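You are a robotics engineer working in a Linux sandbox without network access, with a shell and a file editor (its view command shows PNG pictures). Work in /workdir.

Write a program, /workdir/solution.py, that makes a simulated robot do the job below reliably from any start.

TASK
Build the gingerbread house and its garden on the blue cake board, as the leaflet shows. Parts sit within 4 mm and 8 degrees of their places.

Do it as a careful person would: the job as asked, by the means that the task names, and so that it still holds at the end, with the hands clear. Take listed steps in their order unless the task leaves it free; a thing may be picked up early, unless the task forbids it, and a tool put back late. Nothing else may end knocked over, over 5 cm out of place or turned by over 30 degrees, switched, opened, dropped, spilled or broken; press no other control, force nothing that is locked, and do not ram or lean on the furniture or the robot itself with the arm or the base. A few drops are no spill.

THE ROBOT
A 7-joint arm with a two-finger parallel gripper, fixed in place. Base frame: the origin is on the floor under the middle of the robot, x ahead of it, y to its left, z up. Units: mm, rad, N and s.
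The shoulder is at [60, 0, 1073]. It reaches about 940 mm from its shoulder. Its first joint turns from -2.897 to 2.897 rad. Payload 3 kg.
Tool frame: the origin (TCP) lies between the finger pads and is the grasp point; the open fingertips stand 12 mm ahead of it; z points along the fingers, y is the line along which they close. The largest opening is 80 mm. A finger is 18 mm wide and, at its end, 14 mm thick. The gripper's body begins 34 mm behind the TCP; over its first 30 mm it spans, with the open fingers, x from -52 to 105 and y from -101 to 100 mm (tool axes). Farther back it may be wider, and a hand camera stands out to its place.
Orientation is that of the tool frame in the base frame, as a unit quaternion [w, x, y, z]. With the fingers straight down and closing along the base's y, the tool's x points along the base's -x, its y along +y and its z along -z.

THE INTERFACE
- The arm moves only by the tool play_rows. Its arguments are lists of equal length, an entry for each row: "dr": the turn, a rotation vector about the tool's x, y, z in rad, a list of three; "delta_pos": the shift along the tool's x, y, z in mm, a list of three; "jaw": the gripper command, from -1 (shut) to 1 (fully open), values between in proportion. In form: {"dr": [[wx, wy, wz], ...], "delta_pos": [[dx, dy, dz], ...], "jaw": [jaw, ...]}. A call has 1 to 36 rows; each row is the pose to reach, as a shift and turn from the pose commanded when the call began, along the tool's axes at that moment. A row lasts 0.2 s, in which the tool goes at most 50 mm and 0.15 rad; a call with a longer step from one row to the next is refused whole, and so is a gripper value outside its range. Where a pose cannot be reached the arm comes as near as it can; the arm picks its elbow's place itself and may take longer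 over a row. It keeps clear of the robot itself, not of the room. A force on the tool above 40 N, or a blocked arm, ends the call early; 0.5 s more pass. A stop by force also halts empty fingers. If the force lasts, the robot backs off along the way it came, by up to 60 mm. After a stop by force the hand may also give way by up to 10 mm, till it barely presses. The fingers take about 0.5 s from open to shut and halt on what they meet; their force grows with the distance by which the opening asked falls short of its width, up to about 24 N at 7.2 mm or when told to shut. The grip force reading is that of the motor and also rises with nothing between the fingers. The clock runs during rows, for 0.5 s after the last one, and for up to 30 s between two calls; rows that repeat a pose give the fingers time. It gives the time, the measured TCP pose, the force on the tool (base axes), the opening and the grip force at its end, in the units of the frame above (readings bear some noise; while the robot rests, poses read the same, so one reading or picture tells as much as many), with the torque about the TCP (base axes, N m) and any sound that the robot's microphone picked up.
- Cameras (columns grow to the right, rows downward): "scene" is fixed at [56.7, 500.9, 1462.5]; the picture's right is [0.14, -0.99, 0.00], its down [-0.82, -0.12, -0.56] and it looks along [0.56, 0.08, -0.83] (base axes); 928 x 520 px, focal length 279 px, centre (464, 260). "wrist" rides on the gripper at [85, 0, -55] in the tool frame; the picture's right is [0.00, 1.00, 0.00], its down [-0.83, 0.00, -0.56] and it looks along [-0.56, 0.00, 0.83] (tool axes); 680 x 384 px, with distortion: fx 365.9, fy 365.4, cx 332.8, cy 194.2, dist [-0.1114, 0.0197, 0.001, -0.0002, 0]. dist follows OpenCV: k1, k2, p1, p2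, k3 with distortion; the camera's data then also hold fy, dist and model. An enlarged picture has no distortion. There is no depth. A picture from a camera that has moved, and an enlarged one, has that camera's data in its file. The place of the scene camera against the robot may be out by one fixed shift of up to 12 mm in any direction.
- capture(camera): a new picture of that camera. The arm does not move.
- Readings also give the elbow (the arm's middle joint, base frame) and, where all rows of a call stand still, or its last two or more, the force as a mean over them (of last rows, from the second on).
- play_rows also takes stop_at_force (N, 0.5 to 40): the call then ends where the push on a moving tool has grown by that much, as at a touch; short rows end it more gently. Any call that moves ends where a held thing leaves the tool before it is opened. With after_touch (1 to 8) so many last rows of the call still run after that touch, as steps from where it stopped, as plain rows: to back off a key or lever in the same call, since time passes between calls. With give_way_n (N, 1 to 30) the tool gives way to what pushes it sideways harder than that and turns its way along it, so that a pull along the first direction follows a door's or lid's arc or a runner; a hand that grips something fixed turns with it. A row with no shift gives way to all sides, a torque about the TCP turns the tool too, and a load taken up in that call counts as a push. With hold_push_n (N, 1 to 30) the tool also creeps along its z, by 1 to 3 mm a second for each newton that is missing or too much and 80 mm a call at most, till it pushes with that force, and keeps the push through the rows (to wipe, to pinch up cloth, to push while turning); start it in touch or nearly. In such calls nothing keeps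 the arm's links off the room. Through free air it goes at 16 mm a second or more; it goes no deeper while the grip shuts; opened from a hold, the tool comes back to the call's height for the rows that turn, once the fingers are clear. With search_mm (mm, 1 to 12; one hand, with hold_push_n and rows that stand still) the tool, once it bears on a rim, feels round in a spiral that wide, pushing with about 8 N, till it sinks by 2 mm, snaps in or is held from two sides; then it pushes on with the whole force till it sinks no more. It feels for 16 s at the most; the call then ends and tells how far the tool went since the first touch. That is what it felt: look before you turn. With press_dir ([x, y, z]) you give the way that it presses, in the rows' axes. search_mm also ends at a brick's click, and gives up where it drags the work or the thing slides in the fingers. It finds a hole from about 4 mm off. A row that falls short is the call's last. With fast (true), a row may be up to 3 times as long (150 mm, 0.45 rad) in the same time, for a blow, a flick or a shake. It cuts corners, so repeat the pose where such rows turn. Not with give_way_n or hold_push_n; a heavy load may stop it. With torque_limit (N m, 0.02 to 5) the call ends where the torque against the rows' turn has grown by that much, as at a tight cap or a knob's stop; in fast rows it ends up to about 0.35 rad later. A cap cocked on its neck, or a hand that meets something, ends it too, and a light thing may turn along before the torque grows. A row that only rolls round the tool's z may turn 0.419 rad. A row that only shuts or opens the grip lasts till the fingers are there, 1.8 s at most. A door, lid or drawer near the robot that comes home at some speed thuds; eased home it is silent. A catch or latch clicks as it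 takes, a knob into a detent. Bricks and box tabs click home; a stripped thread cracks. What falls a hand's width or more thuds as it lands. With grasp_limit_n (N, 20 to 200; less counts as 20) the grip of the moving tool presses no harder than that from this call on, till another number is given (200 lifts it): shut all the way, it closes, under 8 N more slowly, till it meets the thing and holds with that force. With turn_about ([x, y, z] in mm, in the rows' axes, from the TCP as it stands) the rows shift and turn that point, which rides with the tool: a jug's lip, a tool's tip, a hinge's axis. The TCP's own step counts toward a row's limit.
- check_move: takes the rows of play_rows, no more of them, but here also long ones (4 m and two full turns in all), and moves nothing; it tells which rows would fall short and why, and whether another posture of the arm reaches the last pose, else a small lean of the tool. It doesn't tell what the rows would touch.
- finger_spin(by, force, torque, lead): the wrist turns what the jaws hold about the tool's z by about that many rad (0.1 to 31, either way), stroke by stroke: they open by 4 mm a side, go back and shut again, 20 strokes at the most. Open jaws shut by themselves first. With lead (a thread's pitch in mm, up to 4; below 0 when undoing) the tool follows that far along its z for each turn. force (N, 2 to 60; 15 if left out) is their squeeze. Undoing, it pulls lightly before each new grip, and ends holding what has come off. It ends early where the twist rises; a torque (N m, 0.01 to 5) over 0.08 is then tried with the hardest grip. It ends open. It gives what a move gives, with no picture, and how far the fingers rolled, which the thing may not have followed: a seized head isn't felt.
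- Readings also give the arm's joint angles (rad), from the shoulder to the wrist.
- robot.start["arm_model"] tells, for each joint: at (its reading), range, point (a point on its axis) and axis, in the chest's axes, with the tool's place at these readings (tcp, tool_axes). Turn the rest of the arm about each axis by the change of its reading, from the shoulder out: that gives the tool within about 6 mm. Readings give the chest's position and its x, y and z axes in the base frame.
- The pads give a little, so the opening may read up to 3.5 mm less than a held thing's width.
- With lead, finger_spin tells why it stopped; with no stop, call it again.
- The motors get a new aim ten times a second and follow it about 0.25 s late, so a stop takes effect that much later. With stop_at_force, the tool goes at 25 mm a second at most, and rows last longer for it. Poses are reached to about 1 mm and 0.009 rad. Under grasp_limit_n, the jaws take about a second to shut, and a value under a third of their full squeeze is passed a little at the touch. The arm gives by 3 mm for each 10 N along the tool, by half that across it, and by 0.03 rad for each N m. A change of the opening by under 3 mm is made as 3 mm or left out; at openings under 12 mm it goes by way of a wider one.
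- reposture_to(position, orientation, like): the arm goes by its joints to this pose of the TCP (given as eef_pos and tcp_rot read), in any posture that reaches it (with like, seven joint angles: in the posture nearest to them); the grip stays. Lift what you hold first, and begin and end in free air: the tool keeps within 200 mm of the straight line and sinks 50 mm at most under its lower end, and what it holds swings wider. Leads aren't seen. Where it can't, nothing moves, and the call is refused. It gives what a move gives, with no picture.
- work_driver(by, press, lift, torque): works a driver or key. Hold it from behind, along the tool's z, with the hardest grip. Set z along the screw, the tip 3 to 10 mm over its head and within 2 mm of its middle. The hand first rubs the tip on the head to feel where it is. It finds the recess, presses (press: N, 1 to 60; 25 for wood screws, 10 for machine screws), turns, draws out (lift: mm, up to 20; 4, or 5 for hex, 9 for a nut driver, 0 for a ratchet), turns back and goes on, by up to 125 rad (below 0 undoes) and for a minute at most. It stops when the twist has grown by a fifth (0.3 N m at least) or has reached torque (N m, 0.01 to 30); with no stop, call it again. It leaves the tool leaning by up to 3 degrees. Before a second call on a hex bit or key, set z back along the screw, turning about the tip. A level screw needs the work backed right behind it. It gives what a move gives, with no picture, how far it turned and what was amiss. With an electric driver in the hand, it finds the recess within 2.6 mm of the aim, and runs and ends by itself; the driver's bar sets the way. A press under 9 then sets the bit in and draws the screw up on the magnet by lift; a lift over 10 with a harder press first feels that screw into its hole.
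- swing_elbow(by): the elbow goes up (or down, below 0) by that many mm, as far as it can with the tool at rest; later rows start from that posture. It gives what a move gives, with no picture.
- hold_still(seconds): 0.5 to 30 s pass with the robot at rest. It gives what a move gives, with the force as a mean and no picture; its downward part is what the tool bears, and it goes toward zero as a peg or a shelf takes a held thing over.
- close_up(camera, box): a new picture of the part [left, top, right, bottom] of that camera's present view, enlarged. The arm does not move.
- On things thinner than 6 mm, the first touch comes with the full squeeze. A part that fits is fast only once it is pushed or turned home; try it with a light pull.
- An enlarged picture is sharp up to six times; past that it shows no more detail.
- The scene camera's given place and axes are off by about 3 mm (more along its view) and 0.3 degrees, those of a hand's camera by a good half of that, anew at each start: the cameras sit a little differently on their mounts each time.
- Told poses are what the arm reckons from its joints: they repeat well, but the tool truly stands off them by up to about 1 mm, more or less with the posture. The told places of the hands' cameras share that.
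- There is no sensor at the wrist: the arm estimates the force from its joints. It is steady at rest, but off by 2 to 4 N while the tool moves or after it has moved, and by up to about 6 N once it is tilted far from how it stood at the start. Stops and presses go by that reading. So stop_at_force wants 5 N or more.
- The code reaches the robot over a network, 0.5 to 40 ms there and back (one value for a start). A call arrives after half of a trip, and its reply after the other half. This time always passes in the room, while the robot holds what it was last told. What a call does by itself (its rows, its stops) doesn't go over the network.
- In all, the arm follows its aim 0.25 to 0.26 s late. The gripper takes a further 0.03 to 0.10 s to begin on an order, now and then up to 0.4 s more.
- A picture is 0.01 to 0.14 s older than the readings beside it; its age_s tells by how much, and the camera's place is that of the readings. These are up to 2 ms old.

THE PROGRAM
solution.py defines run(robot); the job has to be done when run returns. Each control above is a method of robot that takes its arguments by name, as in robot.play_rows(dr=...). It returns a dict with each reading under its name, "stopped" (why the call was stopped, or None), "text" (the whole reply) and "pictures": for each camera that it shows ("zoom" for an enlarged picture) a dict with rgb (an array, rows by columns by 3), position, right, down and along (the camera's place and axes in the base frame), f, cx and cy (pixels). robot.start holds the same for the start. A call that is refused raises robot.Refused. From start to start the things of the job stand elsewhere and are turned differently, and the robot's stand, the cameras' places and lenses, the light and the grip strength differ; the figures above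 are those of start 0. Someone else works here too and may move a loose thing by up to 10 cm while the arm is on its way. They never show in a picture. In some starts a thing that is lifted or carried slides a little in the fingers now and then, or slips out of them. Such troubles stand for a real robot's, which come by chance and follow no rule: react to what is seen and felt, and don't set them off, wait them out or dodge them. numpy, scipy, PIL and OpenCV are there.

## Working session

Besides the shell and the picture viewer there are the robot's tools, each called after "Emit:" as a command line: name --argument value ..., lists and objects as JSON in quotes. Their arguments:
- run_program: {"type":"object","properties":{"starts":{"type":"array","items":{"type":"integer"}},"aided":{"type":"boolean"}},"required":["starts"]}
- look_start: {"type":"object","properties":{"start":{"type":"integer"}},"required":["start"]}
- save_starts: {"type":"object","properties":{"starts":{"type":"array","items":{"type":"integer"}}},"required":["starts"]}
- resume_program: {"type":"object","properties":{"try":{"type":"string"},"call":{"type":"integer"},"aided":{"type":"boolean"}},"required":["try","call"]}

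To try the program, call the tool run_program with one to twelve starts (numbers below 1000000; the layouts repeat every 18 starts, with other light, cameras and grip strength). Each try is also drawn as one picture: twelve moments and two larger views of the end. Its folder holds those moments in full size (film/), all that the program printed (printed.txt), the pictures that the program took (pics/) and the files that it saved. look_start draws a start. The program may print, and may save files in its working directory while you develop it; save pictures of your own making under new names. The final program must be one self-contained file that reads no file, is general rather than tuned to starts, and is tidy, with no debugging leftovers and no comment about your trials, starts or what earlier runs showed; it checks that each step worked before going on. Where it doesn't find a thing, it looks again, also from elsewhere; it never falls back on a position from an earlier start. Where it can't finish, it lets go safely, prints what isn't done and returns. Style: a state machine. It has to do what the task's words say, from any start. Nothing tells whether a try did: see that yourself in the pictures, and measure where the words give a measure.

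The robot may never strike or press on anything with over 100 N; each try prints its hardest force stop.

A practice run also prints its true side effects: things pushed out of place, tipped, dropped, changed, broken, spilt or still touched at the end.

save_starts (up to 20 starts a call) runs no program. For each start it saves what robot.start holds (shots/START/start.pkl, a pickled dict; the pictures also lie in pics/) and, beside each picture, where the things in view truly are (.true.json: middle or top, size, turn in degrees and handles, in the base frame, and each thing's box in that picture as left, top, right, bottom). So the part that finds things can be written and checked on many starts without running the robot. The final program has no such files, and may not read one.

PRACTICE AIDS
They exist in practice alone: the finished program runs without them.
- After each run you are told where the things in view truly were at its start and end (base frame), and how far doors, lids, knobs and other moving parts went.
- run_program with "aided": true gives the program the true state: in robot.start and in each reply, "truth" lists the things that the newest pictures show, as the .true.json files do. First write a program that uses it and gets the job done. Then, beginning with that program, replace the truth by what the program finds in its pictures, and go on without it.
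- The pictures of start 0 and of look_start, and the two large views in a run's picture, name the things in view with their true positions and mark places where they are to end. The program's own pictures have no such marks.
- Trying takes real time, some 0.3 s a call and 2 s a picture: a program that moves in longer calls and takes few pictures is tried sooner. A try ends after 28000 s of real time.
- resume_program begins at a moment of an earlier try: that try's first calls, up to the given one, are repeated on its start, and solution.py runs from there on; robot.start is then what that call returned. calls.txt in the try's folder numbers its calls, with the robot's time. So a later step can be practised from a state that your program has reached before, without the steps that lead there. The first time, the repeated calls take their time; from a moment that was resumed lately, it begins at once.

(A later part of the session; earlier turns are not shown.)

```bash
cd /workdir; cat src/a_geometry.py src/b_shapes.py
```

```text
"""Builds the gingerbread house and its garden on the cake board, in the leaflet's order.

Every thing is known by its shape, and found by fitting that shape to the pictures of
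the hand's camera. Lengths are in mm and angles in rad; a pose is a 4 x 4 matrix.
"""
import functools
import heapq
import itertools
from dataclasses import dataclass, replace

import cv2
import numpy as np
from scipy.spatial.distance import cdist
from scipy.spatial.transform import Rotation

# ---------------------------------------------------------------------------- geometry

X, Y, Z = np.eye(3)
rad = np.radians


def pose(position=(0, 0, 0), turn=(0, 0, 0)):
    """The pose with this position and this rotation vector or matrix."""
    T = np.eye(4)
    turn = np.asarray(turn, float)
    T[:3, :3] = turn if turn.ndim == 2 else Rotation.from_rotvec(turn).as_matrix()
    T[:3, 3] = position
    return T


def turned(axis, angle):
    return pose(turn=np.multiply(axis, angle))


def inverse(T):
    return pose(-T[:3, :3].T @ T[:3, 3], T[:3, :3].T)


def apply(T, points):
    return np.asarray(points, float) @ T[:3, :3].T + T[:3, 3]


def shifted(T, shift):
    """The pose T moved along the base's axes."""
    return pose(shift) @ T


def twist(T):
    return np.r_[T[:3, 3], Rotation.from_matrix(T[:3, :3]).as_rotvec()]


def squared(T):
    """The pose T without the rounding errors that its axes have gathered."""
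    return pose(*np.split(twist(T), 2))


def gap(A, B):
    """The distance and the angle between two poses."""
    step = twist(inverse(A) @ B)
    return np.linalg.norm(step[:3]), np.linalg.norm(step[3:])


def between(A, B, share):
    step = twist(inverse(A) @ B) * share
    return A @ pose(step[:3], step[3:])


def heading(vector):
    return np.arctan2(vector[1], vector[0])


def wrapped(angle):
    return (angle + np.pi) % (2 * np.pi) - np.pi


def unit(vectors):
    return vectors / np.maximum(np.linalg.norm(vectors, axis=-1, keepdims=True), 1e-9)


class Solid:
    """A convex solid of one material, spanned by two rings with equally many corners."""

    def __init__(self, first, second, material):
        first, second = np.asarray(first, float), np.asarray(second, float)
        self.material = material
        self.corners = np.vstack([first, second])
        first_next, second_next = np.roll(first, -1, 0), np.roll(second, -1, 0)
        normals = unit(np.vstack([np.cross(second_next - first, second - first_next),
                                  np.cross(first, first_next).sum(0),
                                  np.cross(second, second_next).sum(0)]))
        anchors = np.vstack([first, first[0], second[0]])
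        normals *= np.sign(((anchors - self.corners.mean(0)) * normals).sum(1))[:, None]
        self.planes = np.c_[normals, (normals * anchors).sum(1)]
        sides, caps = normals[:-2], np.repeat(normals[-2:, None], len(first), 1)
        # An edge is its two ends and the normals of the two faces that meet in it.
        self.edges = np.vstack([np.stack([first, first_next, sides, caps[0]], 1),
                                np.stack([second, second_next, sides, caps[1]], 1),
                                np.stack([first, second, sides, np.roll(sides, 1, 0)], 1)])


def slab(outline, y0, y1, material):
    """A convex outline in x and z, drawn out along y."""
    return Solid([(x, y0, z) for x, z in outline], [(x, y1, z) for x, z in outline], material)


def block(x0, x1, y0, y1, z0, z1, material):
    return slab([(x0, z0), (x1, z0), (x1, z1), (x0, z1)], y0, y1, material)


def mirrored(outline):
    return [(-x, z) for x, z in outline]


def symmetric(half):
    """The whole outline of a right half that is given from the bottom up."""
    return list(half) + [(-x, z) for x, z in half[::-1] if x]


def lathed(profile, material, sides=16):
    """A convex body of revolution from its (radius, z) profile."""
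    angles = np.arange(sides) * 2 * np.pi / sides
    rings = [np.c_[r * np.cos(angles), r * np.sin(angles), np.full(sides, z)] for r, z in profile]
    return [Solid(a, b, material) for a, b in zip(rings, rings[1:])]


def bead(start, end, height, chamfer):
    """The cross-section of a rail: upright sides under a chamfered top."""
    inset, drop = chamfer
    return [(start, 0), (end, 0), (end, height - drop), (end - inset, height),
            (start + inset, height), (start, height - drop)]


def rail(x0, x1, y0, y1, height, chamfer, material):
    """A straight rail that runs along the longer side of its footprint."""
    if y1 - y0 > x1 - x0:
        return slab(bead(x0, x1, height, chamfer), y0, y1, material)
    section = bead(y0, y1, height, chamfer)
    return Solid([(x0, y, z) for y, z in section], [(x1, y, z) for y, z in section], material)


def socket(x, y, half_x, half_y, width, height, chamfer, material):
    """Four rails round a rectangular opening."""
    return ([rail(x - half_x, x + half_x, y0, y0 + width, height, chamfer, material)
             for y0 in (y - half_y - width, y + half_y)]
            + [rail(x0, x0 + width, y - half_y - width, y + half_y + width, height, chamfer, material)
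               for x0 in (x - half_x - width, x + half_x)])


def collar(x, y, inner, outer, height, chamfer, material, sides=16):
    """A rail bent into a ring."""
    section = bead(inner, outer, height, chamfer)
    cuts = [[(x + r * np.cos(a), y + r * np.sin(a), z) for r, z in section]
            for a in np.linspace(0, 2 * np.pi, sides + 1)]
    return [Solid(a, b, material) for a, b in zip(cuts, cuts[1:])]


def piping(strokes, half_thickness):
    """Icing lines on both faces of a flat part: the ends and the face's normal of each piece."""
    return [[(a[0], side * half_thickness, a[1]), (b[0], side * half_thickness, b[1]), side * Y]
            for side in (-1, 1) for stroke in strokes for a, b in zip(stroke, stroke[1:])]


def arc(x, z, radius, start, end, pieces):
    return [(x + radius * np.cos(a), z + radius * np.sin(a)) for a in np.linspace(start, end, pieces + 1)]


def window(x, z, half_x, half_z):
    return ([[(x - half_x, z + k * half_z), (x + half_x, z + k * half_z)] for k in (-1, 0, 1)]
            + [[(x + k * half_x, z - half_z), (x + k * half_x, z + half_z)] for k in (-1, 0, 1)])


def along_pieces(pieces, spacing):
    """Points at about equal spacing on straight pieces: the piece and the share of its length."""
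    lengths = np.linalg.norm(pieces[:, 1] - pieces[:, 0], axis=1)
    marks = np.arange(spacing / 2, lengths.sum(), spacing)
    ends = np.cumsum(lengths)
    piece = np.searchsorted(ends, marks)
    margin = np.minimum(0.5, 0.8 / lengths[piece])
    return piece, np.clip(1 - (ends[piece] - marks) / lengths[piece], margin, 1 - margin)


class Shape:
    """A union of convex solids, with the icing lines that are drawn on it."""

    def __init__(self, solids, lines=()):
        self.solids = solids
        self.planes = np.tile([0.0, 0.0, 0.0, 1e6], (len(solids), max(len(s.planes) for s in solids), 1))
        for planes, solid in zip(self.planes, solids):
            planes[:len(solid.planes)] = solid.planes
        self.centres = np.array([(s.corners.min(0) + s.corners.max(0)) / 2 for s in solids])
        self.radii = np.array([np.linalg.norm(s.corners - c, axis=1).max() for s, c in zip(solids, self.centres)])
        self.materials = np.array([s.material for s in solids])
        self.edges = np.vstack([s.edges for s in solids])
        self.lines = np.array(lines, float).reshape(-1, 3, 3)
        self.corners = np.vstack([s.corners for s in solids])
        self.centre, self.half = (self.corners.min(0) + self.corners.max(0)) / 2, np.ptp(self.corners, axis=0) / 2
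        self.radius = np.linalg.norm(self.corners - self.centre, axis=1).max()

    def wires(self):
        """Points all along the edges."""
        piece, share = along_pieces(self.edges, 3.0)
        starts, ends = self.edges[piece, 0], self.edges[piece, 1]
        points = np.vstack([self.corners, starts + share[:, None] * (ends - starts)])
        return points[np.unique(np.round(points / 1.5), axis=0, return_index=True)[1]]

    def squashed(self, frame, share):
        """The shape pressed to a share of its width along a frame's y."""
        M = frame @ np.diag([1, share, 1, 1]) @ inverse(frame)
        return Shape([Solid(*np.split(apply(M, s.corners), 2), s.material) for s in self.solids],
                     [(*apply(M, line[:2]), line[2]) for line in self.lines])

    def distance(self, points, limit):
        """How near the points come to the solids, up to the limit; below 0 is inside."""
        points = points[(np.abs(points - self.centre) < self.half + limit).all(1)]
        if not len(points):
            return limit
        point, solid = np.nonzero(cdist(points, self.centres) < self.radii + limit)
        outside = np.einsum('ijk,ik->ij', self.planes[solid, :, :3], points[point]) - self.planes[solid, :, 3]
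        return outside.max(1).min(initial=limit)

    def meet(self, origin, rays):
        """Where unit rays from one origin enter the solids: ray, distance, material, normal."""
        offsets = self.centres - origin
        ray, solid = np.nonzero((offsets ** 2).sum(1) - (rays @ offsets.T) ** 2 < self.radii ** 2)
        room = (self.planes[..., 3] - self.planes[..., :3] @ origin)[solid]
        rate = np.einsum('ijk,ik->ij', self.planes[solid, :, :3], rays[ray]) + 1e-12
        reach = room / rate
        entries = np.where(rate < 0, reach, -np.inf)
        face = entries.argmax(1)
        entry = entries[np.arange(len(face)), face]
        hit = (entry > 0) & (entry < np.where(rate > 0, reach, np.inf).min(1))
        return ray[hit], entry[hit], self.materials[solid[hit]], self.planes[solid[hit], face[hit], :3]


def lying(shape, turn, level):
    """The pose at the origin in which a shape, so turned, rests on a level."""
    return pose((0, 0, level - apply(turn, shape.corners)[:, 2].min())) @ turn


NOWHERE = pose((0, 0, -5000))


class Body:
    """A shape at a pose. A body that stands on a carrier goes along when that is moved."""

    def __init__(self, shape, T=NOWHERE, carrier=None):
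        self.shape = shape
        self.put(T, carrier)

    def put(self, T, carrier):
        self.carrier = carrier
        self.T = T

    @property
    def T(self):
        return self.carrier.T @ self.local if self.carrier else self.local

    @T.setter
    def T(self, T):
        self.local = inverse(self.carrier.T) @ T if self.carrier else T

    @property
    def centre(self):
        return apply(self.T, self.shape.centre)

    @property
    def found(self):
        return bool(self.T[2, 3] > 0)


def clearance(body, others, limit):
    """The narrowest gap between a body and the others, up to the limit."""
    least, centre, back = limit, body.centre, inverse(body.T)
    for other in others:
        if np.linalg.norm(other.centre - centre) < body.shape.radius + other.shape.radius + limit:
            T = back @ other.T
            least = min(least, other.shape.distance(apply(inverse(T), body.shape.corners), limit))
            if (np.abs(apply(T, other.shape.centre) - body.shape.centre)
                    < body.shape.half + np.abs(T[:3, :3]) @ other.shape.half + limit).all():
                least = min(least, body.shape.distance(apply(T, other.shape.wires), limit))
    return least


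def cast(bodies, origin, rays):
    """What each unit ray meets first: distance, index of the body, material and normal."""
    depth, owner = np.full(len(rays), np.inf), np.full(len(rays), -1)
    material, normal = np.full(len(rays), -1), np.zeros((len(rays), 3))
    for index, body in enumerate(bodies):
        offset = body.centre - origin
        near = np.flatnonzero(offset @ offset - (rays @ offset) ** 2 < body.shape.radius ** 2)
        if not len(near):
            continue
        R = body.T[:3, :3]
        ray, entry, stuff, facing = body.shape.meet(apply(inverse(body.T), origin), rays[near] @ R)
        order = np.argsort(-entry)
        order = order[entry[order] < depth[near[ray[order]]]]
        ray = near[ray[order]]
        depth[ray], owner[ray], material[ray], normal[ray] = entry[order], index, stuff[order], facing[order] @ R.T
    return depth, owner, material, normal


# ------------------------------------------------------------------------------ the kit
# A part's origin is the middle of its foot; x runs along it and y through it.

(WHITE, BLUE, GINGER, WOOD, DARK_GREEN, PALE_GREEN, PINK, CHOCOLATE, RED, YELLOW, PURPLE, ORANGE,
 CLOTH, CREAM, BLACK, STEEL) = range(16)

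TABLE_TOP = 740.0
BOARD_TOP = TABLE_TOP + 14
RACK_TOP = TABLE_TOP + 10
TRAY_FLOOR = TABLE_TOP + 4
EAVE, RIDGE = (66.5, 53.1), (0, 105)    # the ends of a gable's slope

# Places on the board; x runs along the house's front and y to its back.
HOUSE_Y, DOOR_Y = 40.5, -21.2
TREES = [(-107.5, -24.9), (107.5, -24.9)]
GUMDROPS = [(-46.2, -52.1), (0, -56.1), (46.2, -52.1)]
FENCES = [(-78.4, -92.25), (78.4, -92.25)]
STICKS = [(-24.1, -92.2), (24.1, -92.2)]


def board_shape():
    chamfer, solids = (2, 2), [block(-145, 145, -115, 115, -14, 0, BLUE)]
    solids += socket(0, HOUSE_Y, 55.6, 45.6, 6, 12.5, chamfer, WHITE)
    solids += socket(0, HOUSE_Y, 41.9, 31.9, 6, 12.5, chamfer, WHITE)
    solids += socket(0, DOOR_Y, 15.8, 4.0, 6, 9.4, chamfer, WHITE)
    for x, y in TREES:
        solids += [rail(x - 9.3, x + 9.3, y0, y0 + 6, 10.5, chamfer, WHITE) for y0 in (y - 32.7, y + 26.7)]
        solids += [rail(x0, x0 + 6, y0, y0 + 21.9, 10.5, chamfer, WHITE)
                   for x0 in (x - 9.35, x + 3.35) for y0 in (y - 26.6, y + 4.7)]
    for x, y in FENCES:
        solids += socket(x, y, 30.8, 3.85, 6, 9.4, chamfer, WHITE)
    for x, y in STICKS:
        solids += collar(x, y, 6.5, 11.4, 15.3, (1.5, 2), WHITE)
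    for x, y in GUMDROPS:
        solids += collar(x, y, 11.1, 14.8, 6.8, (1.25, 1.5), WHITE)
    return Shape(solids)


def gable_shape():
    hook = [(66.7, 43.9), (76.8, 56.5), (71.7, 60), EAVE]
    outlines = [symmetric([(54.75, 0), (54.75, 41)]), symmetric([(54.75, 41), hook[0], EAVE, RIDGE]),
                hook, mirrored(hook)]
    strokes = [[(-52.75, 58.3), (0, 99.85), (52.75, 58.3)], arc(0, 74.8, 9, 0, 2 * np.pi, 12),
               *window(-35, 35.7, 8, 10), *window(35, 35.7, 8, 10)]
    return Shape([slab(outline, -3.5, 3.5, GINGER) for outline in outlines], piping(strokes, 3.85))


def wall_shape():
    return Shape([block(-37, 37, -3.5, 3.5, 0, 58, GINGER)], piping(window(0, 31.5, 13, 10), 3.7))


def door_shape():
    outline = [(-14.7, 0), (14.7, 0)] + arc(0, 32.15, 14.7, 0, np.pi, 8)
    strokes = [arc(0, 31.8, 11.1, 0, np.pi, 6), [(0, 10), (0, 35)]]
    return Shape([slab(outline, -3.5, 3.5, CHOCOLATE)], piping(strokes, 3.5))


def roof_shape():
    """A roof panel, lying flat; its x points to the eave."""
    solids = [block(-41.35, 41.35, -60, 60, 0, 6.1, GINGER), block(-4.2, 20.8, -13.6, 13.6, 6.1, 24.8, GINGER),
              block(-6.2, 23, -15.15, 15.15, 24.8, 25.9, WHITE)]
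    rows = [[(x + 7 * abs(np.sin(np.pi * k / 4)), 4 * k - 56, 6.95) for k in range(29)]
            for x in np.arange(-33.9, 30, 15)]
    return Shape(solids, [(a, b, Z) for row in rows for a, b in zip(row, row[1:])])


def chimney_shape():
    leg = [(0, 15), (20.8, 0), (20.8, 16.3), (13.75, 21.6), (0, 21.6)]
    solids = [slab(outline, -12.8, 12.8, RED)
              for outline in (leg, mirrored(leg), symmetric([(13.75, 21.6), (13.75, 43)]))]
    return Shape(solids + [block(-15, 15, -13.9, 13.9, 43, 45.3, WHITE)],
                 piping([[(-11, z), (11, z)] for z in (27, 34)], 13))


def tree_shape(whole, halves, material):
    """A slotted tree, from the outlines of its whole tiers and of the right halves of its slit ones."""
    outlines = [symmetric(half) for half in whole] + halves + [mirrored(half) for half in halves]
    strokes = [[(side * 7.2, z), (side * x, z - 3)] for side in (-1, 1)
               for x, z in ((22, 16.6), (18, 33.5), (14, 53))]
    return Shape([slab(outline, -3, 3, material) for outline in outlines], piping(strokes, 2.8))


def dark_tree_shape():
    return tree_shape([[(26, 0), (26, 10.8), (16.75, 28.3)], [(21.7, 28.3), (19, 34.1)]],
                      [[(3.7, 34.1), (19, 34.1), (12, 48.5), (3.7, 48.5)],
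                       [(3.7, 48.5), (16.75, 48.5), (9.35, 70), (3.7, 70)]], DARK_GREEN)


def pale_tree_shape():
    return tree_shape([[(18.4, 36), (12, 48.5)], [(16.75, 48.5), (9.35, 70), (2.2, 78)]],
                      [[(3.7, 0), (26, 0), (26, 10.8), (16.75, 28.3), (3.7, 28.3)],
                       [(3.7, 28.3), (21.7, 28.3), (18.4, 36), (3.7, 36)]], PALE_GREEN)


def gumdrop_shape(material):
    return Shape(lathed([(10, 0), (10, 13), (8.3, 17.8), (4.5, 21.1)], material))


def fence_shape():
    half = 29.85 / 4
    pickets = half * np.array([-3, -1, 1, 3])
    solids = [slab([(x - half, 0), (x + half, 0), (x + half, 30.4), (x, 34.8), (x - half, 30.4)], -3.5, 3.5, PINK)
              for x in pickets]
    return Shape(solids, piping([[(-27, 20.5), (27, 20.5)]] + [[(x, 9), (x, 29)] for x in pickets], 4))


def stick_shape():
    return Shape(lathed([(6, 0), (6, 56)], WHITE))


# The rack's slots, from the door's: for each kind of part their half length, half width and places.
RACK_SLOTS = {
    'gable': (57, 5.1, [(-68, 212), (-108, 265)]),
    'wall': (39.1, 5.1, [(-32, 159), (-144, 159)]),
    'door': (17, 5.1, [(0, 0)]),
    'dark tree': (27.9, 4.7, [(-78, 53), (-168, 53)]),
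    'pale tree': (27.9, 4.7, [(-78, 106), (-168, 106)]),
    'fence': (32, 5.1, [(-78, 0), (-168, 0)]),
    'candy stick': (7.1, 7.1, [(0, 53), (0, 106)]),
}


def rack_shape():
    solids = [block(-212.65, 36.55, -24.85, 294.4, -10, 0, WOOD)]
    for half_x, half_y, places in RACK_SLOTS.values():
        for x, y in places:
            solids += (collar(x, y, half_x, 12.1, 12.1, (1.5, 2), WOOD, 12) if half_x == half_y
                       else socket(x, y, half_x, half_y, 5, 10.6, (1.5, 2), WOOD))
    return Shape(solids)


def tray_shape():
    rim = [(0, 0), (2, 0), (8, 9.5), (6.5, 12), (3, 12), (0, 4)]
    mitres = [[(x * (105.5 + out), y * (149.5 + out), z) for out, z in rim]
              for x, y in ((1, 1), (-1, 1), (-1, -1), (1, -1), (1, 1))]
    return Shape([block(-106, 106, -150, 150, 0, 4, CREAM)]
                 + [Solid(a, b, STEEL) for a, b in zip(mitres, mitres[1:])])


def leaflet_shape():
    """The sheet leans back from its foot; the blue plan is printed in its lower right corner."""
    lean = turned(X, -rad(29))

    def sheet(x0, x1, z0, z1, y, material):
        faces = [apply(lean, [(x0, at, z0), (x1, at, z0), (x1, at, z1), (x0, at, z1)]) for at in (y, 3)]
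        return Solid(*faces, material)
    return Shape([sheet(-211, 211, 0, 303, 0, WHITE), sheet(107, 195, 11, 80, -0.1, BLUE)])


@functools.cache
def hand_shape(opening):
    """The gripper with its camera and the wrist, in the tool frame."""
    def ring(half_x, y0, y1, z):
        return [(-half_x, y0, z), (half_x, y0, z), (half_x, y1, z), (-half_x, y1, z)]

    solids = [Solid(ring(19, -101, 101, -34), ring(26, -101, 101, -70), STEEL),
              block(-31, 31, -101, 101, -110, -70, STEEL), block(-52, -28, -26, 26, -82, -46, STEEL),
              block(-46, 46, -88, 46, -152, -100, STEEL), block(-62, 62, -62, 62, -290, -152, STEEL),
              slab([(95, -50), (111, -69), (91, -84), (77, -64)], -13, 13, BLACK),
              slab([(30, -88), (80, -66), (88, -80), (30, -102)], -6, 6, BLACK)]
    for side in (-1, 1):
        y = side * (opening / 2 + np.array([0, 10, 14.5, 6, 15, 26]))
        solids += [Solid(ring(9, y[0], y[1], 12), ring(9, y[0], y[1], -6), BLACK),
                   Solid(ring(9, y[1], y[2], 12), ring(9, y[1], y[2], -6), STEEL),
                   Solid(ring(9, y[3], y[2], -6), ring(10.5, y[4], y[5], -24), STEEL),
                   Solid(ring(10.5, y[4], y[5], -24), ring(10.5, y[4], y[5], -34), STEEL)]
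    return Shape(solids)
```

```bash
cd /workdir; cat src/c_vision.py
```

```text
# ------------------------------------------------------------------------------ vision

# The tone of each material in white light.
TONES = np.float32([
    (4.80, 0.00, 0.00), (4.55, -0.42, -0.04), (4.05, 1.00, -0.02), (4.30, 0.56, -0.06),
    (3.75, -0.06, -0.45), (4.15, 0.37, -0.51), (4.40, 0.39, 0.23), (3.60, 0.48, 0.02),
    (3.85, 1.16, 0.42), (4.40, 1.48, -0.61), (4.25, -0.20, 0.65), (4.30, 1.58, -0.18),
    (4.60, 0.02, -0.14), (4.85, 0.17, -0.03), (3.65, 0.00, 0.00), (4.65, -0.02, 0.00)])
TO_TONES = np.float32([[1 / 3, 1, 0.5], [1 / 3, 0, -1], [1 / 3, -1, 0.5]])
TONE_WEIGHTS = np.float32([
    np.linalg.inv(np.diag([0.55, 0.1, 0.04]) ** 2 + np.outer(hue, hue) * 0.17 ** 2 + np.eye(3) * (hue @ hue) * 0.04 ** 2)
    for hue in TONES * [0, 1, 1]])
TABLE = Body(Shape([block(-600, 1500, -600, 1500, -10, 0, CLOTH)]), pose((0, 0, TABLE_TOP)))
CHANCE = np.random.default_rng(0)


def tones(rgb):
    """Log brightness and two log colour ratios; shade changes only the first."""
    return np.log(np.asarray(rgb, np.float32) + 6) @ TO_TONES


def likeness(seen, material, slack=1.7):
    """How well tones agree with the colour of a material, from 0 to 1."""
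    off = seen - TONES[material]
    return np.exp(-0.5 * ((off[..., None, :] @ TONE_WEIGHTS[material])[..., 0, :] * off).sum(-1) / slack ** 2)


class View:
    """A picture without distortion, the pose of the camera, and the hand as it stood."""

    def __init__(self, picture, hand, correction=np.eye(4), gains=(1, 1, 1)):
        axes = Rotation.from_matrix(np.c_[picture['right'], picture['down'], picture['along']])
        self.told = pose(picture['position'], axes.as_matrix())
        self.hand = hand
        self.focal = picture['f']
        self.middle = np.array([picture['cx'], picture['cy']])
        self.rgb = picture['rgb']
        self.size = np.array(self.rgb.shape[1::-1])
        self.adjust(correction, gains)

    def adjust(self, correction, gains):
        self.T = self.told @ correction
        self.smooth = cv2.GaussianBlur(self.rgb.astype(np.float32), (0, 0), 0.7) * np.float32(gains)

    @property
    def origin(self):
        return self.T[:3, 3]

    def project(self, points):
        """The pixels of points of the base frame, and their depths."""
        local = (points - self.origin) @ self.T[:3, :3]
        depth = np.maximum(local[..., 2], 1e-3)
        return self.middle + self.focal * local[..., :2] / depth[..., None], depth

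    def rays(self, pixels):
        flat = (pixels - self.middle) / self.focal
        return unit(np.c_[flat, np.ones(len(flat))]) @ self.T[:3, :3].T

    def on_level(self, pixels, height):
        """The points at this height that the pixels show."""
        rays = self.rays(pixels)
        return self.origin + rays * ((height - self.origin[2]) / np.minimum(rays[:, 2], -1e-3))[:, None]

    def holds(self, pixels, margin=0):
        return ((pixels > margin) & (pixels < self.size - margin)).all(-1)

    def sample(self, pixels):
        grid = np.float32(pixels - 0.5)
        return cv2.remap(self.smooth, grid[..., 0], grid[..., 1], cv2.INTER_LINEAR, borderMode=cv2.BORDER_REPLICATE)

    def compare(self, bodies, step):
        """A grid of pixels, the tones seen there, and the material and the distance that should be there."""
        grid = np.mgrid[step // 2:self.size[1]:step, step // 2:self.size[0]:step][::-1].transpose(1, 2, 0) + 0.5
        depth, _, material, _ = cast([self.hand, *bodies], self.origin, self.rays(grid.reshape(-1, 2)))
        without_icing = cv2.erode(self.smooth, np.ones((3, 3)))[step // 2::step, step // 2::step]
        return grid, tones(without_icing), material.reshape(grid.shape[:2]), depth.reshape(grid.shape[:2])


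class Marks:
    """The points of a body's edges and icing lines that a view should show, each with the
    places across it at which the picture does show such an edge or line."""

    CHOICES = 5

    def __init__(self, view, body, others, reach, count=700):
        self.view, self.body = view, body
        shape, bodies = body.shape, [body, view.hand] + [other for other in others if other is not body]
        eye = apply(inverse(body.T), view.origin)
        facing = np.einsum('ijk,ik->ij', shape.edges[:, 2:], unit(eye - shape.edges[:, 0]))
        sharp = (shape.edges[:, 2] * shape.edges[:, 3]).sum(1) < 0.6
        grounded = (shape.edges[:, :2, 2] == 0).all(1)
        edges = np.flatnonzero((facing.max(1) > 0) & ((facing.min(1) <= 0) | sharp | grounded))
        lines = np.flatnonzero((shape.lines[:, 2] * unit(eye - shape.lines[:, 0])).sum(1) > 0.3)
        self.source = np.r_[edges, len(shape.edges) + lines]
        pieces = np.vstack([shape.edges[edges, :2], shape.lines[lines, :2]])
        total = np.linalg.norm(pieces[:, 1] - pieces[:, 0], axis=1).sum()
        piece, share = along_pieces(pieces, max(0.7, total / (2.5 * count)))
        course = pieces[piece, 1] - pieces[piece, 0]
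        points = pieces[piece, 0] + share[:, None] * course
        pixels, depth = view.project(apply(body.T, points))
        tangents = view.project(apply(body.T, points + 0.1 * unit(course)))[0] - pixels
        scale = depth / view.focal
        kept = np.flatnonzero(view.holds(pixels, 5) & (np.linalg.norm(tangents, axis=1) * scale > 0.015))
        normals = unit(tangents[kept]) @ np.array([[0, 1], [-1, 0]])
        aside = normals * (0.35 / scale[kept])[:, None]
        spots = np.vstack([pixels[kept], pixels[kept] - aside, pixels[kept] + aside])
        met, owner, material, normal = (a.reshape(3, len(kept), *a.shape[1:])
                                        for a in cast(bodies, view.origin, view.rays(spots)))
        distance = np.linalg.norm(points[kept] - eye, axis=1)
        is_line = piece[kept] >= len(edges)
        differ = material[1] != material[2]
        folded = ((normal[1] * normal[2]).sum(1) < 0.6) | (np.abs(np.minimum(met[1], 1e4) - np.minimum(met[2], 1e4)) > 6)
        own = (owner[1:] == 0).any(0) & (met[1:].max(0) > distance - 3)
        shown = (met[0] > distance - 0.4) & np.where(is_line, (owner == 0).all(0), own & (differ | folded))
        kept, normals = kept[shown], normals[shown]
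        self.source, self.share = self.source[piece[kept]], share[kept]
        self.points, self.pixels, self.normals, self.scale = points[kept], pixels[kept], normals, scale[kept]
        self.is_line, self.sides = is_line[shown], material[1:, shown]
        self.own_side = (owner[1:] == 0)[:, shown]
        self.weights = np.where(self.is_line | differ[shown], 1.0, 0.25)
        # The marks of one edge share its error, so a long edge tells little more than a short one.
        self.shares = 1 / (1 + np.bincount(self.source)[self.source] / 15) if len(kept) else np.zeros(0)
        self.outward = (self.own_side[0] * 1.0 - self.own_side[1]) * ~self.is_line
        self.offsets, self.qualities = self._candidates(reach)

    def __len__(self):
        return len(self.points)

    def _candidates(self, reach):
        """For each point, the best offsets along its normal in mm, and their qualities."""
        if not len(self):
            return np.zeros((2, 0, self.CHOICES))
        stride = np.maximum(0.8, 0.12 / self.scale)
        half = int(np.clip(reach / np.median(stride * self.scale), 4, 90))
        steps = np.arange(-half - 12, half + 13)
        pixels = self.pixels[:, None] + self.normals[:, None] * (stride[:, None] * steps)[..., None]
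        tangents = self.normals[:, None, ::-1] * [1.5, -1.5]
        colours = sum(self.view.sample(pixels + k * tangents) for k in (-1, 0, 1)) / 3
        profile = tones(colours)
        rows, inner = np.arange(len(self))[:, None], np.arange(11, len(steps) - 11)[None]

        def at(shift, values=profile):
            return values[rows, inner + shift]

        before, after = (at(-2) + at(-3) + at(-4)) / 3, (at(2) + at(3) + at(4)) / 3
        weigh = np.float32([0.5, 1, 1])
        step = (after - before) * weigh
        height = np.linalg.norm(step, axis=-1)
        first, second = self.sides[0][:, None], self.sides[1][:, None]
        expected = (TONES[second] - TONES[first]) * weigh
        extent = np.linalg.norm(expected, axis=-1)
        known = (first != second) & (self.sides.min(0) >= 0)[:, None]
        agreement = np.clip((unit(step) * unit(expected)).sum(-1), 0, 1) ** 2
        as_expected = known * agreement * np.clip(height / np.maximum(0.5 * extent, 0.08), 0, 1)
        inside = np.where(self.own_side[0][:, None], likeness(before, first), 0) \
            + np.where(self.own_side[1][:, None], likeness(after, second), 0)
        inside = np.sqrt(inside / np.maximum(self.own_side.sum(0), 1)[:, None])
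        outside = np.where(self.own_side[0][:, None], likeness(after, first), likeness(before, second))
        anyhow = np.where(first == second, np.clip(height / 0.08, 0, 1) * np.sqrt(outside),
                          np.clip(height / 0.25, 0, 1) * (1 - 0.8 * outside) * np.where(known, 0.5, 0.9))
        quality = inside * np.maximum(as_expected, anyhow)
        slope = np.linalg.norm(at(1, colours) + at(2, colours) - at(-1, colours) - at(-2, colours), axis=-1)

        width = np.clip(np.round(1.7 / (stride * self.scale)), 2, 11).astype(int)[:, None]
        core = (at(0) + at(width // 3) + at(-(width // 3)) + at(width // 2) + at(-(width // 2)))[..., 0] / 5
        flanks = at(width), at(-width)
        ridge = core - np.maximum(flanks[0][..., 0], flanks[1][..., 0])
        icing = np.clip(ridge / np.where(first == PINK, 0.08, 0.3), 0, 1) \
            * np.sqrt(np.maximum(likeness(flanks[0], first), likeness(flanks[1], first)))
        quality = np.where(self.is_line[:, None], icing, quality)
        slope = np.where(self.is_line[:, None], core - (flanks[0] + flanks[1])[..., 0] / 2, slope)

        left, middle, right = slope[:, :-2], slope[:, 1:-1], slope[:, 2:]
        peaks = (middle >= left) & (middle > right) & self.view.holds(pixels[:, 12:-12], 3)
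        quality = quality[:, 1:-1] * peaks
        places = steps[12:-12] + np.clip(0.5 * (right - left) / np.maximum(2 * middle - left - right, 1e-6), -1, 1)
        best = np.argsort(-quality, axis=1)[:, :self.CHOICES]
        return places[rows, best] * (stride * self.scale)[:, None], quality[rows, best]

    def rates(self, pivot):
        """How far each point moves across its edge for a small twist of the body about the pivot."""
        points = apply(self.body.T, self.points)
        local = apply(inverse(self.view.T), points)
        across = np.c_[self.normals, -(self.normals * local[:, :2]).sum(1) / local[:, 2]]
        across = across @ self.view.T[:3, :3].T @ pivot[:3, :3]
        return np.c_[across, np.cross(apply(inverse(pivot), points), across)]


class Evidence:
    """The marks of several bodies and views, to be explained by one small change."""

    def __init__(self, marks):
        self.offsets = np.vstack([m.offsets for m in marks])
        self.weights = np.concatenate([m.weights for m in marks])
        self.qualities = np.vstack([m.qualities for m in marks]) * self.weights[:, None]
        self.shares = np.concatenate([m.shares for m in marks])
        self.blur = 0.6 * np.concatenate([m.scale for m in marks])

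    def agreement(self, moves, tolerance):
        """How well each candidate of each mark agrees with these moves of the marks."""
        misses = (self.offsets - moves[..., None]) / np.hypot(tolerance, self.blur)[:, None]
        return self.qualities * np.exp(-0.5 * misses ** 2)

    def explain(self, rates, spread, spent, reach):
        """The change that explains the marks best, given its usual spread and how much of it is spent."""
        change = np.zeros(len(spread))
        if reach > 2.5:
            stride = np.minimum(spread, 0.5 * reach / np.sqrt((rates ** 2).mean(0) + 1e-12))
            tries = CHANCE.normal(size=(500, len(spread))) * stride * np.linspace(0, 1, 500)[:, None] ** 0.3
            gains = [self.agreement(rates @ attempt, reach / 7).max(1).sum() for attempt in tries]
            change = tries[np.argmax(gains - 0.5 * (((tries + spent) / spread) ** 2).sum(1))]
        rows = np.arange(len(rates))
        for tolerance in np.geomspace(max(reach / 5, 0.5), max(reach / 15, 0.3), 7):
            agreement = self.agreement(rates @ change, tolerance)
            best = agreement.argmax(1)
            weighted = rates.T * agreement[rows, best] * self.shares / (2 * (tolerance ** 2 + self.blur ** 2))
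            change = np.linalg.solve(weighted @ rates + np.diag(spread ** -2.0),
                                     weighted @ self.offsets[rows, best] - spent / spread ** 2)
        return change

    def support(self, moves):
        """The share of the marks that the pictures bear out."""
        return np.minimum(self.agreement(moves, 0.6).max(1) / 0.5, self.weights).sum() / (self.weights.sum() + 5)


def fit(body, views, others, spread, reach, riders=(), frame=None):
    """Moves a body to where the views show it and its riders, and tells how well they bear it out.

    spread is the usual error of its pose as a twist in the frame, by default its own;
    reach is how far its edges may be off."""
    # The seventh unknown is how much fatter than its shape the body looks.
    spread = np.r_[np.maximum(spread, 1e-6), 0.3]
    frame = body.T if frame is None else frame
    anchor, spent = inverse(body.T) @ frame, np.zeros(7)
    while True:
        marks = [Marks(view, shown, [*others, body, *riders], reach, 700 if shown is body else 100)
                 for view in views for shown in (body, *riders)]
        if sum(map(len, marks)) < 8:
            return 0.0
        pivot, evidence = body.T @ anchor, Evidence(marks)
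        rates = np.vstack([np.c_[m.rates(pivot), m.outward] for m in marks])
        change = evidence.explain(rates, spread, spent, reach)
        body.T = squared(pivot @ pose(change[:3], change[3:6]) @ inverse(anchor))
        spent[:6] = twist(inverse(frame) @ body.T @ anchor)
        if reach <= 2.5:
            return evidence.support(rates @ change)
        reach = max(reach / 2.5, 2)


def calibrate(board, views, others):
    """Fits the board and the camera's seat on the hand together; returns the camera's correction."""
    spread = np.r_[5, 5, 0.02, [3] * 3, [0.006] * 3, np.tile([0.4] * 3 + [0.001] * 3, len(views))]
    spent = np.zeros(len(spread))
    for reach in (8, 5, 3, 2, 2):
        marks = [Marks(view, board, others, reach, 500) for view in views]
        blocks = []
        for index, m in enumerate(marks):
            own = np.zeros((len(m), len(views), 6))
            own[:, index] = -m.rates(m.view.T)
            blocks.append(np.c_[m.rates(board.T)[:, [0, 1, 5]], own[:, index], own.reshape(len(m), 6 * len(views))])
        change = Evidence(marks).explain(np.vstack(blocks), spread, spent, reach)
        spent += change
        board.T = board.T @ pose((*change[:2], 0), Z * change[2])
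        correction = pose(spent[3:6], spent[6:9])
        for view, wobble in zip(views, spent[9:].reshape(-1, 6)):
            view.T = view.told @ correction @ pose(wobble[:3], wobble[3:])
    return correction


def white_balance(board, views):
    """The gains of red, green and blue that give the board its usual tone."""
    seen = np.vstack([seen[material == BLUE] for _, seen, material, _ in (view.compare([board], 6) for view in views)])
    return np.exp((TONES[BLUE] - np.median(seen, 0)) @ np.linalg.inv(TO_TONES))


def probes(bodies, count=400):
    """Points all over a group of bodies, in the first one's frame, with the way they face and their material."""
    back = inverse(bodies[0].T)
    group = [Body(body.shape, back @ body.T) for body in bodies]
    corners = np.vstack([apply(body.T, body.shape.corners) for body in group])
    found = []
    for way in unit(np.array([way for way in itertools.product((-1, 0, 1), repeat=3) if any(way)], float)):
        origin = corners.mean(0) + 2000 * way
        rays = unit(CHANCE.uniform(corners.min(0), corners.max(0), (500, 3)) - origin)
        depth, _, material, normal = cast(group, origin, rays)
        hit = material >= 0
        found.append(np.c_[origin + rays[hit] * depth[hit, None], unit(normal[hit] + way), material[hit]])
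    found = np.vstack(found)
    materials = found[:, 6].astype(int)
    share = np.bincount(materials)[materials] ** -0.6
    chosen = CHANCE.choice(len(found), count, False, share / share.sum())
    return found[chosen, :3], found[chosen, 3:6], materials[chosen]


def spun(vectors, angles):
    cos, sin = np.cos(angles), np.sin(angles)
    x, y, z = np.moveaxis(vectors, -1, 0)
    return np.stack([cos * x - sin * y, sin * x + cos * y, z], -1)


def search(bodies, rests, views, known, middle, within, turn=np.pi, wanted=4):
    """The poses in which a group of bodies best explains colours that the known bodies do not.

    rests are the poses in which it may stand or lie at the origin. From one of them it is
    turned by up to turn, and shifted to within a distance of the middle."""
    points, ways, materials = probes(bodies)
    kinds, kind = np.unique(materials, return_inverse=True)
    points = np.array([apply(rest, points) for rest in rests])
    ways = np.array([ways @ rest[:3, :3].T for rest in rests])
    step, seeds, maps, tries = 2, 500, [], []
    for view in views:
        grid, seen, material, depth = view.compare(known, step)
        explained = np.maximum(likeness(seen, material) * (material >= 0), 0.25)
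        ground = view.on_level(grid.reshape(-1, 2), RACK_TOP).reshape(seen.shape)
        near = np.linalg.norm((ground - middle)[..., :2], axis=-1) < within
        gains = np.array([np.minimum(likeness(seen, k, 1.3) - explained, near) for k in kinds])
        if list(kinds) == [WHITE]:
            # The sheen on the floor is white too, but in far larger patches.
            patch = round(100 * view.focal / np.linalg.norm(view.origin - middle) / step)
            gains[0] -= 4 * cv2.blur(np.maximum(gains[0], 0), (patch, patch))
        maps.append((gains, depth))
        # Each first try lays one probe on a pixel of its colour.
        for index in np.flatnonzero((gains > 0.3).any((1, 2)) & ((kinds != WHITE) | (len(kinds) == 1))):
            rest, angles = CHANCE.integers(len(rests), size=seeds), CHANCE.uniform(-turn, turn, seeds)
            offsets = spun(points[rest, CHANCE.choice(np.flatnonzero(kind == index), seeds)], angles)
            spots = view.on_level(CHANCE.choice(grid[gains[index] > 0.3], seeds), offsets[:, 2])
            tries.append(np.c_[(spots - offsets)[:, :2], angles, rest])
    if not tries:
        return []

    def scores(some):
        rest, angles = some[:, 3].astype(int), some[:, 2:3]
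        spots, facing = spun(points[rest], angles) + some[:, None, :3] * [1, 1, 0], spun(ways[rest], angles)
        total = 0
        for view, (gains, depth) in zip(views, maps):
            pixels, distance = view.project(spots)[0], np.linalg.norm(view.origin - spots, axis=-1)
            column, row = np.moveaxis(np.clip(pixels, 0, view.size - 2).astype(int) // step, -1, 0)
            shown = view.holds(pixels, 2) & (distance < depth[row, column] + 8)
            frontal = np.maximum((facing * (view.origin - spots)).sum(-1) / distance, 0) ** 2
            total = total + (shown * frontal * gains[kind, row, column]).mean(1)
        return total

    radius, leaders = bodies[0].shape.radius, []
    score, tries = np.concatenate([scores(some) for some in tries]), np.vstack(tries)
    for index in np.argsort(-score):
        x, y, angle, rest = (tries[leaders] - tries[index]).T
        if ((np.hypot(x, y) > radius / 2) | (np.abs(wrapped(angle)) > 0.6) | (rest != 0)).all():
            leaders.append(index)
        if len(leaders) == 3 * wanted:
            break
    tries = tries[leaders]
    for stride in np.geomspace(0.25, 0.015, 10):
        steps = CHANCE.normal(size=(len(tries), 24, 4)) * [radius, radius, 1.5, 0] * stride
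        steps[:, 0] = 0
        near = tries[:, None] + steps
        score = scores(near.reshape(-1, 4)).reshape(len(tries), -1)
        tries, score = near[np.arange(len(tries)), score.argmax(1)], score.max(1)
    merits = 1 - 0.5 * (score.max() - score) / max(score.max(), 0.02)
    return [(merit, pose((x, y, 0), Z * angle) @ rests[int(rest)])
            for merit, (x, y, angle, rest) in sorted(zip(merits, tries), key=lambda pair: -pair[0])[:wanted]]
```

```bash
cd /workdir; cat src/d_arm.py
```

```text
# ------------------------------------------------------------------------------ the arm

SHOULDER = np.array([60.0, 0.0, 1073.0])
FULL_STRETCH = 716.0            # from the shoulder to the wrist
CAMERA = pose((85, 0, -55), np.array([[0, -0.826, -0.564], [1, 0, 0], [0, -0.564, 0.826]]))
CAMERA_PITCH = rad(34.3)        # between the fingers and the camera's line of sight
PADS = pose((0, 0, 3))          # the middle of the pads
WHOLE = {'wrist': (0, 0, 680, 384), 'scene': (0, 0, 928, 520)}
MOST_ROWS = 30
PINCH = 0.65                    # how far under its width the jaws shut on a brittle thing


def pointing(yaw, tilt=0.0):
    """Fingers down with the camera looking toward yaw, then tilted toward where it looks."""
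    return turned(Z, yaw) @ turned(Y, -tilt) @ pose(turn=np.diag([-1.0, 1.0, -1.0]))


def looking_at(target, yaw, pitch, distance):
    """The tool's pose from which the camera sees the target, pitch away from straight down."""
    T = pointing(yaw, pitch - CAMERA_PITCH)
    return shifted(T, target - apply(T @ CAMERA, Z * distance))


def bearing(point):
    return heading(point - SHOULDER)


def radius(point):
    return np.linalg.norm((point - SHOULDER)[:2])


def around_shoulder(angle, distance):
    """The point of the table at this bearing and radius."""
    return np.r_[SHOULDER[:2] + distance * np.array([np.cos(angle), np.sin(angle)]), RACK_TOP]


def easy_pose(angle):
    """A pose high over the table at this bearing, with every joint well within its range."""
    return shifted(pointing(angle + np.pi / 4), around_shoulder(angle, 470) + Z * 270)


def raised(T, height, pull):
    """The pose T lifted to at least a height, and pulled toward the robot."""
    inward = -pull * unit((T[:3, 3] - SHOULDER) * [1, 1, 0])
    return shifted(T, inward + Z * max(height - T[2, 3], 0))


def posture(T):
    """With the elbow up: the wrist's distance from the shoulder, its bend, and its roll from mid-range."""
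    x, z = T[:3, 0], T[:3, 2]
    line = T[:3, 3] - 207 * z - SHOULDER
    line -= 88 * unit(line - (line @ z) * z)
    stretch = np.linalg.norm(line)
    at_wrist = np.arccos(np.clip((393 ** 2 + stretch ** 2 - 327 ** 2) / (2 * 393 * stretch), -1, 1))
    pitch = np.arcsin(line[2] / stretch) - at_wrist - 0.21
    forearm = unit(line * [1, 1, 0]) * np.cos(pitch) + Z * np.sin(pitch)
    level, hinge = unit(np.cross(Z, line)), np.cross(forearm, z)
    side = np.sign(hinge @ level)
    hinge = side * hinge + 0.6 * level
    roll = np.arctan2(z @ np.cross(hinge, x), hinge @ x)
    return stretch, side * np.arccos(forearm @ z), wrapped(0.75 * np.pi + roll)


def strain(T):
    """How awkward a pose is for the arm; infinite if it is out of the question."""
    stretch, bend, roll = posture(T)
    if stretch > FULL_STRETCH or bend < -0.55 or abs(roll) > 2.7:
        return np.inf
    return (max(stretch - 650, 0) / 25) ** 2 + (max(0.45 - bend, 0) / 0.35) ** 2 + (max(abs(roll) - 2, 0) / 0.35) ** 2


def sweep(A, B, stride, turn, eased=False):
    """Poses from A to B, a stride and a turn apart at most, the way round that the wrist allows."""
    def attitude(T):
        axis = np.cross(-Z, T[:3, 2])
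        lean = unit(axis) * np.arctan2(np.linalg.norm(axis), -T[2, 2])
        return np.r_[T[:3, 3], lean, heading(-(pose(turn=-lean) @ T)[:3, 0])]

    start, change = attitude(A), attitude(B) - attitude(A)
    allowed = wrapped(bearing(B[:3, 3]) - bearing(A[:3, 3])) - (posture(B)[2] - posture(A)[2])
    change[6] = allowed + wrapped(change[6] - allowed) if gap(A, B)[1] > 0.3 else wrapped(change[6])
    count = max(np.linalg.norm(change[:3]) / stride, (np.linalg.norm(change[3:6]) + abs(change[6])) / turn, 1e-6)
    shares = np.linspace(0, 1, int(np.ceil(count * 1.5 + 1 if eased else count)) + 1)[1:]
    shares = shares ** 2 * (3 - 2 * shares) if eased else shares
    return [pose(at[:3], at[3:6]) @ pointing(at[6]) for at in start + shares[:, None] * change]


class Arm:
    """Moves the tool, works the jaws and takes pictures."""

    def __init__(self, robot):
        self.robot = robot
        self.opening, self.pinching = 80.0, False
        self.hand = Body(hand_shape(80), np.eye(4))
        self.correction, self.gains = np.eye(4), np.ones(3)
        self._note(robot.start)
        self.commanded = self.T

    def _note(self, reply):
        self.width, self.grip_force, self.elbow = reply['width'], reply['grasp_force'], np.array(reply['elbow'])
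        self.hand.T = pose(reply['eef_pos'], Rotation.from_quat(np.roll(reply['tcp_rot'], -1)).as_matrix())
        self.hand.shape = hand_shape(round(self.width))

    @property
    def T(self):
        return self.hand.T

    @property
    def holding(self):
        if self.pinching:
            return self.width > self.opening - 0.1
        return self.grip_force > 0.7 and self.width > self.opening + 0.3

    def _rows(self, poses):
        steps = np.array([twist(inverse(self.commanded) @ T) for T in poses])
        for before, turn in zip(steps[:, 3:], steps[1:, 3:]):
            turn[:] = min(turn, turn - 2 * np.pi * unit(turn), key=lambda way: np.linalg.norm(way - before))
        return dict(delta_pos=steps[:, :3].tolist(), dr=steps[:, 3:].tolist(), jaw=[self.opening / 40 - 1] * len(poses))

    def _play(self, poses, **options):
        for some in np.array_split(np.array(poses), -(-len(poses) // MOST_ROWS)):
            reply = self.robot.play_rows(**self._rows(some), **options)
            self._note(reply)
            # The joints stick and slip, so one reading tells only roughly what is commanded.
            self.commanded = self.T if reply['stopped'] else between(some[-1], self.T, 0.4)
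            if reply['stopped']:
                return False
        return True

    def _through(self, goals, *pace):
        return [T for A, B in zip([self.commanded, *goals], goals) for T in sweep(A, B, *pace)]

    def reaches(self, *goals):
        """Whether the arm can go through these poses in turn."""
        try:
            return 'would fall short' not in self.robot.check_move(**self._rows(self._through(goals, 400, 1.0)))
        except self.robot.Refused:
            return False

    def move(self, *goals):
        """Straight moves through free air; tells whether the arm arrived."""
        free = self._play(self._through(goals, 45, 0.14, True))
        distance, angle = gap(self.T, goals[-1])
        return free and distance < 6 and angle < 0.05

    def reposture(self, goal):
        """Goes by the joints to an easy pose, with the elbow up; tells whether the arm arrived."""
        try:
            self._note(self.robot.reposture_to(
                position=goal[:3, 3].tolist(), like=[bearing(goal[:3, 3]), -0.2, 0, 2.4, 0, 0.9, -0.8],
                orientation=np.roll(Rotation.from_matrix(goal[:3, :3]).as_quat(), 1).tolist()))
        except self.robot.Refused:
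            return False
        self.commanded = self.T
        return gap(self.T, goal)[0] < 10

    def settle(self, goal, point=(0, 0, 0)):
        """Goes to a pose close by, until a point that rides with the tool is well in its place."""
        for _ in range(4):
            miss = apply(goal, point) - apply(self.T, point)
            if np.linalg.norm(miss * [1, 1, 0.4]) < 0.55 and gap(self.T, goal)[1] < 0.009:
                break
            self.move(goal)

    def creep(self, shift, stride, force=6.0):
        """A slow straight shift that ends at a touch; tells whether it went all the way."""
        return self._play(sweep(self.commanded, shifted(self.commanded, shift), stride, 1), stop_at_force=force)

    def jaws(self, opening):
        self.opening, self.pinching = float(np.clip(opening, 0, 80)), False
        self._play([self.commanded] * 3)

    def jaws_miss(self, opening):
        """Works the jaws, and tells by how much they stand wider than asked."""
        self.jaws(opening)
        return self.width - opening

    def trim_jaws(self, width):
        """Readies the empty jaws for a pinch at this width.

        They step by whole millimetres from where they stand, and only a long stroke changes the odd fraction."""
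        for stroke in range(40):
            misses = [self.jaws_miss(width - PINCH + wider) for wider in (14, 10, 7, 3)]
            if np.abs(misses).max() < 0.35 and abs(np.mean(misses)) < 0.16:
                break
            self.jaws(4 + stroke * 2.7 % 7)

    def pinch(self, width):
        """Shuts trimmed jaws on a brittle thing by their least step, which ends a hair under its width."""
        if abs(self.jaws_miss(width - PINCH + 3)) < 0.38:
            self.jaws(width - 0.2)
            self.pinching = True

    def raise_elbow(self):
        """Brings the elbow back over the line to the wrist if it has strayed to the side."""
        wrist = apply(self.T, Z * -207)
        if abs((self.elbow - SHOULDER) @ unit(np.cross(Z, wrist - SHOULDER))) > 45:
            self._note(self.robot.swing_elbow(by=100))

    def look(self, camera='wrist', box=None):
        """An undistorted picture of a part of the camera's view, by default of all."""
        reply = self.robot.close_up(camera=camera, box=[int(edge) for edge in box or WHOLE[camera]])
        picture, hand = reply['pictures']['zoom'], Body(self.hand.shape, self.T)
        return View(picture, hand, self.correction, self.gains) if camera == 'wrist' else View(picture, hand)

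    def look_closer(self, body, whole, margin):
        """An enlarged picture of a body that the whole view shows, in a list; none if it would gain nothing."""
        pixels, depth = whole.project(apply(body.T, body.shape.wires))
        shown = whole.holds(pixels)
        if not shown.any():
            return []
        # The raw picture, in which the box is given, has a longer focal length at its middle.
        flat = (pixels[shown] - whole.middle) / whole.focal
        pixels = whole.middle + 366 * flat * (1 - 0.1 * np.minimum((flat ** 2).sum(1, keepdims=True), 1))
        low, high = pixels.min(0), pixels.max(0)
        share = max(((high - low + 2 * margin * 366 / depth[shown].min()) / whole.size).max(), 1 / 4)
        if share > 0.8:
            return []
        size = np.array(WHOLE['wrist'][2:])
        corner = np.clip((low + high - share * size) / 2, 0, (1 - share) * size)
        return [self.look(box=[*corner, *(corner + share * size)])]
```

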